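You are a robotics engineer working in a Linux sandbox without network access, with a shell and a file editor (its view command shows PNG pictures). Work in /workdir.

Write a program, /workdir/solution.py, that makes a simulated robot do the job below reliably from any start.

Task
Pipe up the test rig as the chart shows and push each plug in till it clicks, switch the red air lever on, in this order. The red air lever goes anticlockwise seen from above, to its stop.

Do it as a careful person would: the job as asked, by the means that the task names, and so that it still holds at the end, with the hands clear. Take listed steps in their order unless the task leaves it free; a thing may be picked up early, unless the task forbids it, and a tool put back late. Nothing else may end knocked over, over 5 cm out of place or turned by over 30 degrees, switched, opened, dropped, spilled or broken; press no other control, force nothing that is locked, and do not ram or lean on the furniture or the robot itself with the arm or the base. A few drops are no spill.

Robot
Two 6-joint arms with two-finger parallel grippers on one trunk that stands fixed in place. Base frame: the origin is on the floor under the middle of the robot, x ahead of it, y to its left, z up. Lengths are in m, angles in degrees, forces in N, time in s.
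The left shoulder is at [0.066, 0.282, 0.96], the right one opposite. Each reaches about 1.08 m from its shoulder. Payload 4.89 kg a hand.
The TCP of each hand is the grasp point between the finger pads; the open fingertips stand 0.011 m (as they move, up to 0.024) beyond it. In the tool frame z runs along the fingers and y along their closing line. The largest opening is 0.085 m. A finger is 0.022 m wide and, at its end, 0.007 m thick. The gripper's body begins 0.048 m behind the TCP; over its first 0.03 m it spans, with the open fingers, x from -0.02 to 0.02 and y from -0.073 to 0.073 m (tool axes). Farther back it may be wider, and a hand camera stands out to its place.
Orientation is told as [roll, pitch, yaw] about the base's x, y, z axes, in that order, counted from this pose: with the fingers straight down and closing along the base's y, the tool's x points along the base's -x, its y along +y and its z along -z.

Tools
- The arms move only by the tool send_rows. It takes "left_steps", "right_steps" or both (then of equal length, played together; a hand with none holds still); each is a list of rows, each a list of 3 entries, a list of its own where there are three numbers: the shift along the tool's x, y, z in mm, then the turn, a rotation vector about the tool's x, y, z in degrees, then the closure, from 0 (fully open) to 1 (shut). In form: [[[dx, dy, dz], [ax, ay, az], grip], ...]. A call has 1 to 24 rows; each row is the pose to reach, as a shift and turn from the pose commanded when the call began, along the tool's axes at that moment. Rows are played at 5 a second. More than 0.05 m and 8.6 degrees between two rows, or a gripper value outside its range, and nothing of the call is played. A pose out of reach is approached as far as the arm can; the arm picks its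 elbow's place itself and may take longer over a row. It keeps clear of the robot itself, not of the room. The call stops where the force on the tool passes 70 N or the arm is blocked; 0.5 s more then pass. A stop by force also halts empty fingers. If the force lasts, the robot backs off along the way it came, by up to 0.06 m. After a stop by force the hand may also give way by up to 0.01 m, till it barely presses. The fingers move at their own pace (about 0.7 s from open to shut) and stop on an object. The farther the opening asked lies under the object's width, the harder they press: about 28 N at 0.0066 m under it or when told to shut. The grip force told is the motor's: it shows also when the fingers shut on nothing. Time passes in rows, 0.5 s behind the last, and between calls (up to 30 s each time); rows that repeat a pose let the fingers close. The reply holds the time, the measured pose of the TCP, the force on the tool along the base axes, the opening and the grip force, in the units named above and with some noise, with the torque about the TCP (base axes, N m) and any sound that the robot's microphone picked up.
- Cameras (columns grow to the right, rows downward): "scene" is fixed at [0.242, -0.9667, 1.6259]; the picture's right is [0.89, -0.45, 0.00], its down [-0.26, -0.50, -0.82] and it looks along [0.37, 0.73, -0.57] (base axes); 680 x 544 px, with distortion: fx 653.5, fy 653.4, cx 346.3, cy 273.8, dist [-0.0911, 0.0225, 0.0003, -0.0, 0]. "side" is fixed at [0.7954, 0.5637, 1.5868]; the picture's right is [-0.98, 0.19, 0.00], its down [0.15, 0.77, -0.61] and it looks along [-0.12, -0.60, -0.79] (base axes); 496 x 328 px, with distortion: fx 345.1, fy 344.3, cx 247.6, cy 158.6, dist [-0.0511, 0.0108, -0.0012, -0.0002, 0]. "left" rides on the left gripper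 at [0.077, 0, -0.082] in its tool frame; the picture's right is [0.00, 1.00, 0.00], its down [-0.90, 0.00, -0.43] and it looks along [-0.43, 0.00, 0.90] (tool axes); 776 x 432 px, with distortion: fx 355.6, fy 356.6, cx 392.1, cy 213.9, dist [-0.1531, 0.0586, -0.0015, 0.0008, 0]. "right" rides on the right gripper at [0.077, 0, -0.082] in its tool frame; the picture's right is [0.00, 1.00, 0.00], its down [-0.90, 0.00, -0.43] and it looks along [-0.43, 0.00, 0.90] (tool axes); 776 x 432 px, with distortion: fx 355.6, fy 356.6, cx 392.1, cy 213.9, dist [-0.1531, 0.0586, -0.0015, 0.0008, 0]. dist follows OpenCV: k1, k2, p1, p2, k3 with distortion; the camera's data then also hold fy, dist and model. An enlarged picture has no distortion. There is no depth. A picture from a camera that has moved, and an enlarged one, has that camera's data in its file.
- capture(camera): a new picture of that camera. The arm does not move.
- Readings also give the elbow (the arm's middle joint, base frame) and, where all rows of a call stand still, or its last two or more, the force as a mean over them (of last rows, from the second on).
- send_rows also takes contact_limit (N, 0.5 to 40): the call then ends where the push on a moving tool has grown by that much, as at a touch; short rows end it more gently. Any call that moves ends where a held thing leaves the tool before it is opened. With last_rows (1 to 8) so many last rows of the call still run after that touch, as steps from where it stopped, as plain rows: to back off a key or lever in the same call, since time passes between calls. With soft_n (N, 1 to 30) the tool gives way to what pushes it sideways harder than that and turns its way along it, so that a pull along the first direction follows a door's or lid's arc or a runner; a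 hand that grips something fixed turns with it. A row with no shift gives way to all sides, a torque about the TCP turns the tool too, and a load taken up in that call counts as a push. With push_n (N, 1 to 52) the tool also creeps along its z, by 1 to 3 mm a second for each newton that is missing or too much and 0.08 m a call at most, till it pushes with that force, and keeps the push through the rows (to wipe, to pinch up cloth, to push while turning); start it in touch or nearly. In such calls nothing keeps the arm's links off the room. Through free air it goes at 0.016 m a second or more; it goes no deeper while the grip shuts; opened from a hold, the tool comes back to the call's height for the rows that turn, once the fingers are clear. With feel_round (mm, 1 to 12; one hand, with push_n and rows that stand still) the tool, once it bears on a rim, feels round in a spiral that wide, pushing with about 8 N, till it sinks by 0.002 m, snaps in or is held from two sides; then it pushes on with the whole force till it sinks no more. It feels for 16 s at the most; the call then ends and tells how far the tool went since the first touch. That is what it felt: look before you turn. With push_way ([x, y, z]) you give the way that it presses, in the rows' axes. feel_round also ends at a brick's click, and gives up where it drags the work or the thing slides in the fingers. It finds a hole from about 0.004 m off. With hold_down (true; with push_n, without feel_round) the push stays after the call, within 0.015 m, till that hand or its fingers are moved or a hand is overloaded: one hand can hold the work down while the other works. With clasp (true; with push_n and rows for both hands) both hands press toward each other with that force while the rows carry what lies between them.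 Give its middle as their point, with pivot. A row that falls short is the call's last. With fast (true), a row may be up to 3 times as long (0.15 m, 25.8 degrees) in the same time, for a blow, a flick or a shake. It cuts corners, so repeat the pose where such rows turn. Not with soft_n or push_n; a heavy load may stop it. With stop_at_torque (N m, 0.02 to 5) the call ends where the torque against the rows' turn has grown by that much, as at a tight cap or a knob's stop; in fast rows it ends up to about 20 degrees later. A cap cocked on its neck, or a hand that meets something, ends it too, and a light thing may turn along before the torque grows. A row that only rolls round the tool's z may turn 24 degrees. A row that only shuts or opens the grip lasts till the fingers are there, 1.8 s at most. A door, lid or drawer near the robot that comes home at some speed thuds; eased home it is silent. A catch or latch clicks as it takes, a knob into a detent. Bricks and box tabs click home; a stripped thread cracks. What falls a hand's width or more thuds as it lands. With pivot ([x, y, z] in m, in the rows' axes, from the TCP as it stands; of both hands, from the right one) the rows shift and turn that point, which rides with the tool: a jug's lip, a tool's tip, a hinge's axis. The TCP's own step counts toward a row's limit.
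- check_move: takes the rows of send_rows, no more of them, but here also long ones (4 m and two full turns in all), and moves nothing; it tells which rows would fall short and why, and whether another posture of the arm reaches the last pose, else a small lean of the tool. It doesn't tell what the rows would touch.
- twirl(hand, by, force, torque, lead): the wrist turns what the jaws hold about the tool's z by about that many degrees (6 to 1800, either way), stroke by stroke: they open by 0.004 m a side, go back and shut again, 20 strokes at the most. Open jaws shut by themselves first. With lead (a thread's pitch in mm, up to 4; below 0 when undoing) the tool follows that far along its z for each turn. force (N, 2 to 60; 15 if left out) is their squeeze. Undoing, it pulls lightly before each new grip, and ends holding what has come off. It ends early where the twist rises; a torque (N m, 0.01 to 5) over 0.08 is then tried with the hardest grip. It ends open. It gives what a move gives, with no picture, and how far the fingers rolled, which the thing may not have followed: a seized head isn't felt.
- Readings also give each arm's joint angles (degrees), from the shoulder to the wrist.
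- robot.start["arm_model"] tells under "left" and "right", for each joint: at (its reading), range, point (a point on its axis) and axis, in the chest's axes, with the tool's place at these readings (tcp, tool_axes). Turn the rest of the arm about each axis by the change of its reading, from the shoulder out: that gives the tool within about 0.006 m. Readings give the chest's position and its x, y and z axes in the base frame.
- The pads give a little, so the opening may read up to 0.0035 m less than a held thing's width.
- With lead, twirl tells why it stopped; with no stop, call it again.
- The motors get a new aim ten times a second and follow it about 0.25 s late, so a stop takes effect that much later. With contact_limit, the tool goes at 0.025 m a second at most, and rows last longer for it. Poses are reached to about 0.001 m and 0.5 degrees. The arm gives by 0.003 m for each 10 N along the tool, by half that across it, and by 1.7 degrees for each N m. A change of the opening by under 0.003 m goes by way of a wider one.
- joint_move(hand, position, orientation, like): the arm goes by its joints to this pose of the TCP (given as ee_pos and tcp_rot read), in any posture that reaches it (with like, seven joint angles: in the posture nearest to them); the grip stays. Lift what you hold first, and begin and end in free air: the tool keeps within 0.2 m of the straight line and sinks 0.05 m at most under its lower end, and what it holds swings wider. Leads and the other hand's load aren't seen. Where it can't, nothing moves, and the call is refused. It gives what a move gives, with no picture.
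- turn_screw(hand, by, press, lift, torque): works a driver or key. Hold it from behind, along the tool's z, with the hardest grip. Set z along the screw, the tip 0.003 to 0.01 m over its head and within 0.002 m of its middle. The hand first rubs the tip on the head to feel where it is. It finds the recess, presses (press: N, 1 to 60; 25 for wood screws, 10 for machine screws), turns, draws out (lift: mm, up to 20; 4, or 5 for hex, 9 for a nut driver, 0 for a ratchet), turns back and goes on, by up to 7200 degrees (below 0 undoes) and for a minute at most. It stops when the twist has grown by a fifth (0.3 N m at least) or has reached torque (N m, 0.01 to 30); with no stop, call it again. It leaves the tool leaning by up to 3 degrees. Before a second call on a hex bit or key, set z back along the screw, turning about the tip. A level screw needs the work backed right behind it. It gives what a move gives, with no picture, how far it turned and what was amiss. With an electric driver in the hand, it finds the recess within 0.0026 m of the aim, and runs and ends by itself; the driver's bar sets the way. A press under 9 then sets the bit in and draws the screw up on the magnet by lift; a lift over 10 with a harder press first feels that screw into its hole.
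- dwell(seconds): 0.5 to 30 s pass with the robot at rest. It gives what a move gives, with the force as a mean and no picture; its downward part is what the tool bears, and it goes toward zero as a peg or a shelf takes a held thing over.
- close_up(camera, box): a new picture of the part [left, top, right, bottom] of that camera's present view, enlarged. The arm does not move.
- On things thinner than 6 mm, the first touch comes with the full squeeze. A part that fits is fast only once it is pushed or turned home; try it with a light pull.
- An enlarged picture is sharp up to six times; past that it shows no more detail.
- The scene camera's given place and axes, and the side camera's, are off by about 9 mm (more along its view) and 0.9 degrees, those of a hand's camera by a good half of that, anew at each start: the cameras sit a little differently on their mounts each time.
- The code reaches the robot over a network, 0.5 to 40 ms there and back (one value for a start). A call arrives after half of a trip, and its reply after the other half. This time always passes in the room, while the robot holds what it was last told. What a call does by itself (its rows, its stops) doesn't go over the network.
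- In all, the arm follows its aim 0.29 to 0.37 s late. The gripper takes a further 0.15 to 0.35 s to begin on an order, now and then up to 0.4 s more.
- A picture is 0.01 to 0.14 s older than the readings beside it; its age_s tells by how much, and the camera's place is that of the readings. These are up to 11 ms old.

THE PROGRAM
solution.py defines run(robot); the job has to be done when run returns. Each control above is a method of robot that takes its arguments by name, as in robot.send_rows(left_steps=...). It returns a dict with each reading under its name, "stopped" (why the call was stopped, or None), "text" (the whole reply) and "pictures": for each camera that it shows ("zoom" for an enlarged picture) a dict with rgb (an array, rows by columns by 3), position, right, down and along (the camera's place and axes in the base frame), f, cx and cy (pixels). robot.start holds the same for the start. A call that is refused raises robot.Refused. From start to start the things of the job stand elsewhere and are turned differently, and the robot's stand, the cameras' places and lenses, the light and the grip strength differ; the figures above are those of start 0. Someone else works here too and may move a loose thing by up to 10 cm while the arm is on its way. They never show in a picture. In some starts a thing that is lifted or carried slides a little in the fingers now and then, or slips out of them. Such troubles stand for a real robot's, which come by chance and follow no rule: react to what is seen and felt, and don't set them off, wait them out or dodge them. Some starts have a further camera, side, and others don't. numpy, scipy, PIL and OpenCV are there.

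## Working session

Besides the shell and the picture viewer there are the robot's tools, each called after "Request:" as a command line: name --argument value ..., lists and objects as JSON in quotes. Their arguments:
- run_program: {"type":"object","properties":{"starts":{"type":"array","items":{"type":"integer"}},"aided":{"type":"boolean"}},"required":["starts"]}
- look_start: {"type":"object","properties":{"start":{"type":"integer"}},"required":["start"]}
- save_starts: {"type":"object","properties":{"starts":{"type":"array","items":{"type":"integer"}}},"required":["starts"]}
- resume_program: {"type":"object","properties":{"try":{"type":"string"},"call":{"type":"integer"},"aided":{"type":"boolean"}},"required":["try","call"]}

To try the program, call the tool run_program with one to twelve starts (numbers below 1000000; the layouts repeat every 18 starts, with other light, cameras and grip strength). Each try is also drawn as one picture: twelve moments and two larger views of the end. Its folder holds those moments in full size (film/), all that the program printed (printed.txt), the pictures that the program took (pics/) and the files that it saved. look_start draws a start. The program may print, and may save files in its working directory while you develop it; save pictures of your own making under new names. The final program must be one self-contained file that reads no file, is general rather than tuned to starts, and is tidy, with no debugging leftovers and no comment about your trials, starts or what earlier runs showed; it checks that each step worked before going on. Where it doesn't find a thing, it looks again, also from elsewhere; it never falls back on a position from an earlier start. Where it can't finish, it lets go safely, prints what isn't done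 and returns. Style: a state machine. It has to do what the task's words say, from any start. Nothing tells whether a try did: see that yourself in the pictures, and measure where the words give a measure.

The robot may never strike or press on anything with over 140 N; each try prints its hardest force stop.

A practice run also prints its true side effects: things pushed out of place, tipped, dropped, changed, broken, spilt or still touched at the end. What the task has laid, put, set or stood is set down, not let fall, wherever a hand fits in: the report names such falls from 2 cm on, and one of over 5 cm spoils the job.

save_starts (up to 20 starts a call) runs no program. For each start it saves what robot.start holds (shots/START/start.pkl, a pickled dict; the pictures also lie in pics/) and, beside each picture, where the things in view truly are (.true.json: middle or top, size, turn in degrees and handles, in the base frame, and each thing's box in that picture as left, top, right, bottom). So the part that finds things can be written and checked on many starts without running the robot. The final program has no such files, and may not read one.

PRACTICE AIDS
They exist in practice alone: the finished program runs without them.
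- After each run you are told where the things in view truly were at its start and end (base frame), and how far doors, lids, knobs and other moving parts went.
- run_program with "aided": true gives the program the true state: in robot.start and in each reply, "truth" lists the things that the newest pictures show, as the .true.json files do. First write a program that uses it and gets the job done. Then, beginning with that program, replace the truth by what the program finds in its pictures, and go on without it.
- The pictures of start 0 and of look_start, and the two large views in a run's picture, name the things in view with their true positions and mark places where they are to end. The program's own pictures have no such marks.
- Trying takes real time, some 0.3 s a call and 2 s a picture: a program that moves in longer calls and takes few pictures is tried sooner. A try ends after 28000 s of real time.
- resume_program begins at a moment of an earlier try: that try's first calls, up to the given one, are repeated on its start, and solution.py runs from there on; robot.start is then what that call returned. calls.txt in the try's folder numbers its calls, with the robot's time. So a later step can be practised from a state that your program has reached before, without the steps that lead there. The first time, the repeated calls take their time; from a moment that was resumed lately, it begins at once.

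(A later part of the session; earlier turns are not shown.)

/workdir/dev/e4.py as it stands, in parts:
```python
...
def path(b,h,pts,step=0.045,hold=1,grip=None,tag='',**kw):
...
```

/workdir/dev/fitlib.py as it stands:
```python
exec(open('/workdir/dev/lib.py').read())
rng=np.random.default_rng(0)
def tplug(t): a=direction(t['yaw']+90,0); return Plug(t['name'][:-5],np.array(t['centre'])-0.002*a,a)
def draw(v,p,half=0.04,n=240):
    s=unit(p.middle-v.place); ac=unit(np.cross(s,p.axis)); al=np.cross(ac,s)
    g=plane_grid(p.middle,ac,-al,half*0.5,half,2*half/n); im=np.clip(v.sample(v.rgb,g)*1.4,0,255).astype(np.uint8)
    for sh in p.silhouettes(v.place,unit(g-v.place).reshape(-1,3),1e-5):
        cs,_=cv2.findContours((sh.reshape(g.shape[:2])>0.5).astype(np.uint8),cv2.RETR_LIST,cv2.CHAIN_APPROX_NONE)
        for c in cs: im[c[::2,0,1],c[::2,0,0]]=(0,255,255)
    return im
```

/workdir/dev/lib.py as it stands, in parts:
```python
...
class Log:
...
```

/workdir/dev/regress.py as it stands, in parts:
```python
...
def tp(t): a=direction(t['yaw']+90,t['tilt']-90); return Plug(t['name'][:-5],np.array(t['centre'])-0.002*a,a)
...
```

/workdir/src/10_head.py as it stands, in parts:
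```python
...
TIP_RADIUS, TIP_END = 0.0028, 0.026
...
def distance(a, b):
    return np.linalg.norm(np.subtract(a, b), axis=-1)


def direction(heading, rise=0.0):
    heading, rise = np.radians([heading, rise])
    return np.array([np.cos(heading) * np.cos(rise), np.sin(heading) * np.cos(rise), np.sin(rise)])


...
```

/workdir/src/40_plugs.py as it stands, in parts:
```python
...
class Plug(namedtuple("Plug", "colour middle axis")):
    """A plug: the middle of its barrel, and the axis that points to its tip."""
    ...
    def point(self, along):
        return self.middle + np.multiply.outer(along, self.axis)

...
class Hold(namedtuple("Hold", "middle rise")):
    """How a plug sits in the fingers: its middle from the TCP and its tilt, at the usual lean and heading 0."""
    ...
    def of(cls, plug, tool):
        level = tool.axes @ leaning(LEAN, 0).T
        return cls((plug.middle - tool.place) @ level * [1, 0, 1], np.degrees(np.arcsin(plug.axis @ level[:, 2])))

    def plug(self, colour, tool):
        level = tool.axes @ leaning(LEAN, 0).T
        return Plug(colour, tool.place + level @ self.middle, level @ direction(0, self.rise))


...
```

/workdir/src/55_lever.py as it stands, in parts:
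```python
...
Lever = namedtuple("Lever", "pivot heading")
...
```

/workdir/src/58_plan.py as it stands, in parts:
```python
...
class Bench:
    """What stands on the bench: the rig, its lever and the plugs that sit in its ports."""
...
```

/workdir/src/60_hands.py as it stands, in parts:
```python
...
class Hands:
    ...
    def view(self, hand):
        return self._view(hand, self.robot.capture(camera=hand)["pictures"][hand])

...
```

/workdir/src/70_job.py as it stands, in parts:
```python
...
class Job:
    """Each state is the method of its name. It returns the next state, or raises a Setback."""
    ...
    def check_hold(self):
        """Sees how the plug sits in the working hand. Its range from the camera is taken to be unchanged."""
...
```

View /workdir/tmp/s.png

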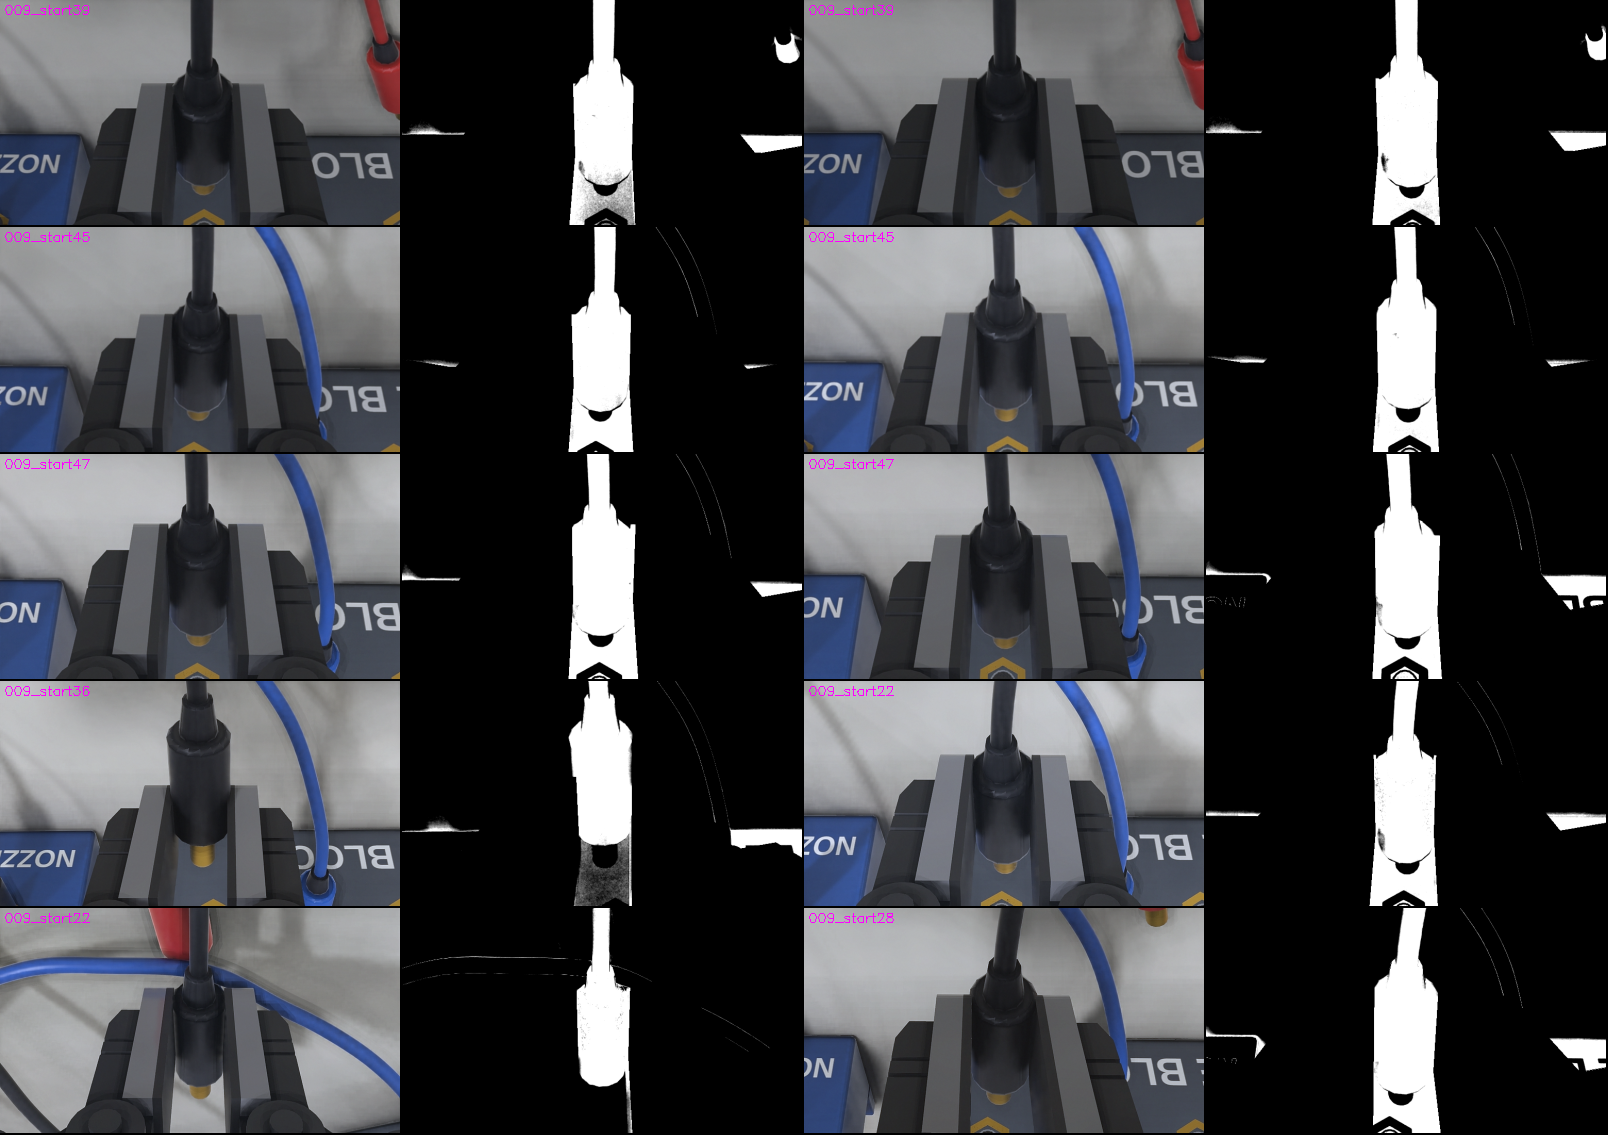

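```bash
cd /workdir; cat dev/regress.py; cat > dev/holds.py <<'E'
exec(open('/workdir/dev/fitlib.py').read())
# replays every hold check of the aided logs
colours=sys.argv[1].split(','); first=sys.argv[2]
class H:
    def __init__(s,v): s.v=v
    def opening(s,h): return s.v.opening
    def pose(s,h): return s.v.tool
    def close_view(s,h,p): return s.v
res=[]
for run in sorted(os.listdir('runs')):
    if run<first or not os.path.exists(f'runs/{run}/log.pkl'): continue
    L=Log(run); sts=[(i,v) for i,k,v in L.d['notes'] if k=='state']; hold=None
    for it in L.items:
        if not it['zoom'] or it['tag'] not in('GRASP','INSERT') or not it['truth']: continue
        st=[v for i,v in sts if i<=it['i']][-1]; plug=Plug(*st[3])
        if plug.colour not in colours: continue
        v=L.view(it)
        if it['tag']=='GRASP': hold=Hold.of(plug,v.tool)
        j=Job.__new__(Job); j.hands=H(v); j.hand=v.hand; j.plug=plug; j.hold=before=hold; j.rig=L.rig; j.bench=Bench(L.rig,Lever(*L.d['lever']))
        msg=''
        try: j.check_hold()
        except Setback as e: msg=str(e)
        hold=j.hold
        t=min([t for t in v.truth if t['name']==plug.colour+' plug'],key=lambda t:distance(t['centre'],v.tool.place))
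        a=direction(t['yaw']+90,90-t['tilt']); tp=Plug(plug.colour,np.array(t['centre'])-0.002*a,a); th=Hold.of(tp,v.tool)
        e=(hold.plug(plug.colour,v.tool).point(TIP_END)-tp.point(TIP_END))*1000; e=np.array([e@direction(tp.heading),e[2]])
        if it['tag']=='INSERT' and not msg: res.append([*e,hold.rise-th.rise])
        if msg or np.abs(e).max()>1.8: print(run,it['i'],it['tag'],plug.colour,'tip err',e.round(1),'rise',round(before.rise),round(hold.rise),'true',round(th.rise),'mid',*[(x.middle[[0,2]]*1000).round(1) for x in (before,hold,th)],msg[:24])
res=np.array(res); print(len(res),'mean',res.mean(0).round(2),'sd',res.std(0).round(2))
E
export OMP_NUM_THREADS=1 OPENBLAS_NUM_THREADS=1; (python dev/holds.py black 007 > tmp/a.txt &  python dev/holds.py red,yellow,green,blue 007 > tmp/b.txt; wait); cat tmp/a.txt tmp/b.txt
```

```text
# regress.py PART COLOURS [first run] : find_plugs on logged overviews and inspections
exec(open('/workdir/dev/fitlib.py').read())
np.set_printoptions(linewidth=200,suppress=True)
cols=sys.argv[2].split(','); S={'CHOOSE':[],'INSPECT':[]}
def tp(t): a=direction(t['yaw']+90,t['tilt']-90); return Plug(t['name'][:-5],np.array(t['centre'])-0.002*a,a)
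for run in [r for r in sorted(os.listdir('runs')) if r>=(sys.argv[3:] or ['007'])[0]][int(sys.argv[1])::2]:
    L=Log(run); rig=L.rig
    if not L.d['lever']: continue
    b=Bench(rig,Lever(*L.d['lever'][:2])); sts=[n for n in L.d['notes'] if n[1]=='state']; last=None
    for n,m in zip(sts,sts[1:]):
        tag=n[2][0]
        if tag not in S: continue
        its=[it for it in L.items if n[0]<=it['i']<m[0]][:2 if tag=='CHOOSE' else 3]
        if not its or not its[0]['truth']: continue
        T={(t['name'],*t['centre']):tp(t) for it in its for t in it['truth'] if 'plug' in t['name']}.values()
        b.seated={int(distance(rig.ports,p.middle).argmin()):p.colour for p in T if p.middle[2]>0.775 and p.middle[0]>0.85}
        loose=[p for p in T if not(p.middle[2]>0.775 and p.middle[0]>0.85)]
        if tag=='INSPECT':
            P=Plug(*n[2][3]); cs=[c for c in cols if c==P.colour]; grid=b.grid(P.middle,0.05,0.05,0.001); loose=[p for p in loose if np.abs(p.middle-P.middle)[:2].max()<0.045]
        else: cs=[c for c in cols if any(p.colour==c for p in loose)]; grid=b.grid(rig.point(-0.15, 0, 0), rig.half_length + 0.35, 0.2, 0.002)
        if not cs: continue
        vs=[L.view(it).leave_out(b.lever_parts) for it in its]
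        for c in cs:
            ps=find_plugs(c,vs,grid,b.has_room,0.45)
            for q in [q for q in loose if q.colour==c]:
                near=[p for p in ps if distance(p.middle,q.middle)<0.012]
                if not near: print('MISS',run,n[0],tag,c,q.middle.round(3),round(likeness(q,vs),2),[round(float(v.sample(v.clear,q.middle)),1) for v in vs]); continue
                p=near[0]; S[tag].append([(p.middle-q.middle)@q.axis*1000,(p.middle-q.middle)@np.cross(UP,q.axis)*1000,(p.middle-q.middle)[2]*1000,wrapped(p.heading-q.heading),likeness(p,vs)])
            for p in ps:
                if min(distance(p.middle,q.middle) for q in T if q.colour==c)>=0.012: print('GHOST',run,n[0],tag,c,p.middle.round(3),round(likeness(p,vs),2))
for k,E in S.items():
    E=np.array(E); print(k,len(E),E.mean(0).round(2),E.std(0).round(2),np.abs(E).max(0).round(1),np.sort(E[:,4])[:4].round(2))Traceback (most recent call last):
  File "/workdir/dev/holds.py", line 19, in <module>
    j=Job.__new__(Job); j.hands=H(v); j.hand=v.hand; j.plug=plug; j.hold=before=hold; j.rig=L.rig; j.bench=Bench(L.rig,Lever(*L.d['lever']))
                                                                                                                       ~~~~~^^^^^^^^^^^^^^^
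TypeError: Lever.__new__() takes 3 positional arguments but 4 were given
Traceback (most recent call last):
  File "/workdir/dev/holds.py", line 19, in <module>
    j=Job.__new__(Job); j.hands=H(v); j.hand=v.hand; j.plug=plug; j.hold=before=hold; j.rig=L.rig; j.bench=Bench(L.rig,Lever(*L.d['lever']))
                                                                                                                       ~~~~~^^^^^^^^^^^^^^^
TypeError: Lever.__new__() takes 3 positional arguments but 4 were given
```

```bash
cd /workdir; sed -i "s/Lever(\*L.d\['lever'\]))/Lever(*L.d['lever'][:2]))/; s/90-t\['tilt'\]/t['tilt']-90/" dev/holds.py
export OMP_NUM_THREADS=1 OPENBLAS_NUM_THREADS=1; time (python dev/holds.py black 007 > tmp/a.txt &  python dev/holds.py red,yellow,green,blue 007 > tmp/b.txt; wait); cat tmp/a.txt tmp/b.txt
```

```text
007_start0 134 GRASP black tip err [ 0.5 -2. ] rise 0 -3 true 0 mid [ 10.9 -23.1] [ 11.6 -22. ] [ 11.1 -21.5] 
007_start0 186 INSERT black tip err [0.9 5. ] rise -5 7 true 0 mid [ 10.7 -22.1] [ 11.2 -20.7] [ 10.1 -22.4] 
007_start10 140 GRASP black tip err [ 0.2 -1.9] rise 1 -2 true 0 mid [  6.9 -23.2] [  7.7 -22.2] [  7.4 -21.4] 
007_start10 179 INSERT black tip err [ 4.6 -3.9] rise -2 16 true 21 mid [ 10.5 -22.9] [  9.2 -23.1] [  5.4 -21. ] the plug does not sit we
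008_start19 100 INSERT black tip err [-0.1  6.2] rise -2 11 true 1 mid [ 10.6 -19.6] [ 10.7 -19.3] [ 10.2 -21. ] the plug does not sit we
008_start19 164 INSERT black tip err [-0.7  8.1] rise -3 13 true 1 mid [ 11.3 -20.5] [ 11.6 -19. ] [ 11.1 -21.7] the plug does not sit we
008_start21 73 INSERT black tip err [-0.3  8.4] rise -3 14 true 0 mid [ 11.4 -21.6] [ 12.3 -20.1] [ 11.3 -22. ] the plug does not sit we
008_start23 139 GRASP black tip err [-0.4  2.4] rise 1 9 true 0 mid [ 10.2 -23.3] [ 10.  -23.5] [ 10.1 -21.8] 
008_start23 168 INSERT black tip err [-0.3 10.5] rise -4 17 true -1 mid [ 10.7 -21.8] [ 11.6 -20. ] [  9.9 -22.4] the plug does not sit we
008_start24 125 GRASP black tip err [ 0.6 -2.1] rise 1 -3 true 0 mid [  9.6 -22.7] [ 10.8 -21.5] [ 10.1 -21.1] 
008_start24 127 INSERT black tip err [-1.   9.3] rise -3 16 true 0 mid [ 10.8 -21.5] [ 11.4 -19.2] [ 10.8 -21.7] the plug does not sit we
008_start26 119 GRASP black tip err [-0.  -1.8] rise 1 -3 true 0 mid [  9.6 -22.9] [ 10.2 -21.9] [ 10.3 -21.2] 
008_start26 148 INSERT black tip err [-1.3  8.9] rise -1 16 true 0 mid [ 10.1 -21.9] [ 11.1 -19.8] [ 10.7 -21.4] the plug does not sit we
008_start27 123 INSERT black tip err [-0.2  4.3] rise -2 9 true -1 mid [ 10.3 -22.6] [ 10.7 -22. ] [ 10.6 -21.8] 
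008_start27 146 INSERT black tip err [-0.2  3.9] rise -2 8 true -2 mid [  9.9 -20.6] [ 10.2 -20.2] [ 10.1 -19.5] 
008_start27 169 INSERT black tip err [-0.4  4.5] rise -2 9 true -2 mid [ 10.5 -22.5] [ 10.8 -21.7] [ 10.7 -21.1] 
008_start27 190 GRASP black tip err [-0.2 -2.2] rise -1 -4 true -1 mid [  9.5 -22.3] [  9.9 -21.5] [ 10.  -20.6] 
008_start33 125 GRASP black tip err [ 0.2 -1.8] rise -1 -5 true 0 mid [  8.7 -23.2] [  9.2 -21.7] [  8.9 -22. ] 
008_start33 127 INSERT black tip err [-1.1 11.7] rise -5 19 true 0 mid [  9.2 -21.7] [  9.8 -19.2] [  8.8 -22.4] the plug does not sit we
008_start34 128 INSERT black tip err [-1.2  3.9] rise -4 9 true 2 mid [ 10.5 -20. ] [ 10.4 -19.8] [ 11.  -20.6] 
008_start35 100 INSERT black tip err [-0.1  3.2] rise -4 4 true -2 mid [  8.  -22.2] [  7.9 -22.9] [  7.7 -23.7] 
009_start22 127 INSERT black tip err [-2.  11.9] rise -2 22 true 0 mid [ 11.7 -21.4] [ 12.3 -18.4] [ 12.  -20.7] the plug does not sit we
009_start22 169 GRASP black tip err [-2.5  1.3] rise 3 11 true 6 mid [ 11.  -21.4] [ 10.6 -22.2] [ 12.8 -21.3] the plug does not sit we
009_start28 127 INSERT black tip err [-0.7 11.2] rise -4 18 true 0 mid [ 10.8 -22.9] [ 11.8 -20.2] [ 10.4 -23.4] the plug does not sit we
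009_start32 98 GRASP black tip err [ 0.4 -1.8] rise 0 -3 true 0 mid [  9.2 -22.8] [ 10.2 -21.6] [  9.8 -21.1] 
009_start36 125 GRASP black tip err [ 6.9 -6.1] rise 0 -7 true 0 mid [ 11. -21.] [ 10.  -23.8] [  2.9 -21. ] 
009_start36 127 INSERT black tip err [6.5 0.5] rise -7 6 true 1 mid [ 10.  -23.8] [  9.  -24.3] [  2.3 -21.5] 
009_start36 138 INSERT black tip err [ 6.4 -4.4] rise 6 0 true -3 mid [  9.  -24.3] [  7.8 -25.7] [  0.9 -20.8] 
009_start36 149 INSERT black tip err [11.6 -6.9] rise 0 10 true 10 mid [  7.8 -25.7] [  4.7 -28.8] [ -7.2 -21.9] the plug does not sit we
009_start37 185 INSERT black tip err [-1.2 12. ] rise -3 18 true 1 mid [ 10.2 -21.2] [ 10.9 -18.4] [ 10.1 -22.4] the plug does not sit we
009_start38 464 GRASP black tip err [-7.4  4.8] rise -2 9 true -2 mid [  7.7 -21.5] [  8.2 -21.2] [ 15.3 -21. ] 
009_start38 466 INSERT black tip err [-7.1  0.8] rise 9 -4 true -3 mid [  8.2 -21.2] [  8.8 -20.7] [ 15.9 -21.2] 
009_start39 73 INSERT black tip err [-0.5 10.9] rise -2 20 true 0 mid [  9.8 -20.2] [ 10.7 -18.1] [  9.3 -20.2] the plug does not sit we
009_start39 96 INSERT black tip err [-1.4 11.5] rise -3 20 true 1 mid [ 11.  -20.3] [ 11.6 -18. ] [ 11.  -20.9] the plug does not sit we
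009_start39 119 INSERT black tip err [-1.  10.9] rise -3 18 true 0 mid [ 10.5 -21.1] [ 11.3 -18.8] [ 10.4 -21.6] the plug does not sit we
009_start39 142 INSERT black tip err [-1.5 10.8] rise -3 20 true 0 mid [ 10.8 -21.3] [ 11.7 -19. ] [ 11.1 -21.3] the plug does not sit we
009_start39 165 INSERT black tip err [-0.3 10. ] rise -3 17 true 0 mid [ 10.3 -20.8] [ 10.7 -19.3] [  9.5 -21.7] the plug does not sit we
009_start39 476 INSERT black tip err [-0.3  9.7] rise -2 17 true 0 mid [ 10.2 -20.8] [ 11.1 -18.9] [  9.8 -21.2] the plug does not sit we
009_start45 146 GRASP black tip err [-2.6  1.4] rise -2 -4 true -3 mid [  8.  -23.4] [  8.9 -21.2] [ 11.5 -22.8] 
009_start45 148 INSERT black tip err [-2.4  1. ] rise -4 -7 true -3 mid [  8.9 -21.2] [  9.7 -20. ] [ 11.8 -22.8] 
009_start45 192 INSERT black tip err [-1.1 12. ] rise -4 18 true 0 mid [  8.9 -20.3] [  9.7 -17.8] [  8.7 -21.7] the plug does not sit we
009_start47 127 INSERT black tip err [-2.  12.9] rise -2 21 true 0 mid [ 11.1 -20.1] [ 11.7 -17. ] [ 11.4 -21. ] the plug does not sit we
009_start47 192 INSERT black tip err [-1.3 10.4] rise -4 15 true -1 mid [ 10.7 -22.2] [ 11.5 -20.1] [ 11.2 -23.5] the plug does not sit we
52 mean [0.07 0.33 0.55] sd [1.75 1.63 3.43]
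007_start0 55 INSERT blue tip err [ 3.4 -2.2] rise 0 12 true 12 mid [ 11.3 -20.7] [ 10.5 -22.2] [  7.  -20.2] the plug does not sit we
007_start0 223 INSERT red tip err [ 3.9 -2. ] rise 0 12 true 11 mid [ 10.2 -21.3] [  9.8 -22.7] [  5.7 -20.4] the plug does not sit we
007_start10 278 GRASP red tip err [-3.2  0.2] rise -3 -2 true -1 mid [ 11.5 -19.3] [ 12.2 -18.7] [ 15.4 -19.6] 
007_start10 402 INSERT yellow tip err [ 5.2 -1.8] rise 0 10 true 9 mid [  9.7 -22.2] [  8.4 -24.5] [  3.2 -22.5] the plug does not sit we
007_start10 435 INSERT yellow tip err [ 4.8 -4.1] rise 0 20 true 19 mid [ 10.4 -23.7] [  8.5 -25.5] [  3.5 -21.2] the plug does not sit we
007_start10 525 INSERT green tip err [ 2.3 -1.8] rise -1 9 true 9 mid [ 10.8 -21. ] [  9.8 -22.4] [  7.5 -20.6] 
007_start10 557 INSERT green tip err [ 1.5 -2. ] rise -2 7 true 8 mid [  9.  -20.4] [  8.2 -22.3] [  6.7 -20.6] 
007_start4 295 INSERT yellow tip err [ 2.1 -0.8] rise 0 10 true 9 mid [  9.4 -21.4] [  9.3 -21.7] [  7.1 -20.6] 
007_start4 386 INSERT green tip err [ 2.3 -1.2] rise -1 7 true 8 mid [ 11.3 -21.2] [ 11.1 -22. ] [  8.8 -21. ] 
007_start4 395 INSERT green tip err [ 2.8 -2.5] rise 7 13 true 12 mid [ 11.1 -22. ] [ 10.9 -22.8] [  7.7 -20.5] the plug does not sit we
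007_start4 427 INSERT green tip err [ 2.6 -2.1] rise -1 6 true 6 mid [  9.5 -23. ] [  8.8 -24.8] [  6.1 -22.7] 
008_start21 235 GRASP yellow tip err [-1.9 -0.3] rise 0 -1 true 0 mid [  9.3 -21.8] [  9.6 -21.9] [ 11.5 -21.9] 
008_start23 283 GRASP yellow tip err [-1.9  1.8] rise 0 -1 true 0 mid [ 10.1 -21.9] [ 10.3 -21.2] [ 12.3 -23.3] 
008_start23 285 INSERT yellow tip err [-2.3  1.4] rise -1 -1 true -1 mid [ 10.3 -21.2] [ 10.7 -20.9] [ 13.  -22.8] 
008_start25 199 GRASP blue tip err [-1.4 -0.3] rise -2 -3 true 0 mid [  9.6 -21.9] [  9.6 -22.2] [ 10.9 -23.2] the plug does not sit we
008_start25 201 INSERT blue tip err [-0.1 -0.7] rise -3 -1 true 0 mid [  9.6 -22.2] [ 10.5 -22.8] [ 10.6 -22.8] the plug does not sit we
008_start25 280 GRASP green tip err [-1.9 -0.6] rise -1 -1 true 0 mid [ 10.  -22.2] [ 10.3 -22.8] [ 12.1 -22.6] 
008_start26 175 INSERT red tip err [ 2. -1.] rise 1 1 true 1 mid [ 11.2 -21.2] [ 11.3 -21.9] [  9.3 -20.6] 
008_start27 260 INSERT red tip err [ 2.2 -0.8] rise 0 0 true 0 mid [ 11.  -20.7] [ 11.3 -21.3] [  9.1 -20.5] 
008_start27 314 INSERT yellow tip err [ 1.9 -0.5] rise 1 0 true 0 mid [ 15.2 -22.8] [ 15.7 -22.8] [ 13.8 -22.3] 
008_start33 152 GRASP red tip err [ 1.9 -0.1] rise 0 0 true 0 mid [ 11.  -20.6] [ 11.6 -20.9] [  9.7 -20.7] 
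008_start33 154 INSERT red tip err [2.  0.7] rise 0 0 true 0 mid [ 11.6 -20.9] [ 12. -21.] [ 10.  -21.4] 
009_start28 355 GRASP yellow tip err [-1.9  0.9] rise 0 -1 true 0 mid [  9.3 -21.1] [  9.1 -21.2] [ 11.  -22.7] 
009_start28 357 INSERT yellow tip err [-2.  -0.1] rise -1 -1 true 0 mid [  9.1 -21.2] [  9.1 -21.4] [ 11.1 -21.7] 
009_start32 208 INSERT yellow tip err [1.9 0.5] rise 0 0 true 0 mid [ 10.2 -21.9] [ 10.8 -21.8] [  8.9 -22.2] 
009_start37 275 GRASP red tip err [-2.3 -0.5] rise 0 -1 true 0 mid [  9.7 -21.8] [  9.9 -21.7] [ 12.2 -21.6] 
009_start37 302 GRASP yellow tip err [-2.  -0.1] rise 0 -1 true 0 mid [  9.4 -22.7] [  9.4 -22.2] [ 11.4 -22.4] 
009_start37 304 INSERT yellow tip err [-2.2  0.5] rise -1 -1 true -1 mid [  9.4 -22.2] [  9.7 -22.4] [ 11.9 -22.9] 
009_start41 351 INSERT red tip err [ 1.8 -0.6] rise 0 -1 true 0 mid [ 10.  -21.9] [ 10.3 -22. ] [  8.5 -21.8] 
009_start47 71 GRASP blue tip err [-2.3  0.3] rise 0 0 true 0 mid [ 10.  -21.1] [  9.7 -21.4] [ 12.  -21.9] 
220 mean [ 0.16 -0.2  -0.35] sd [0.87 0.62 0.53]
real	3m53.126s
user	4m58.897s
sys	0m1.493s
```

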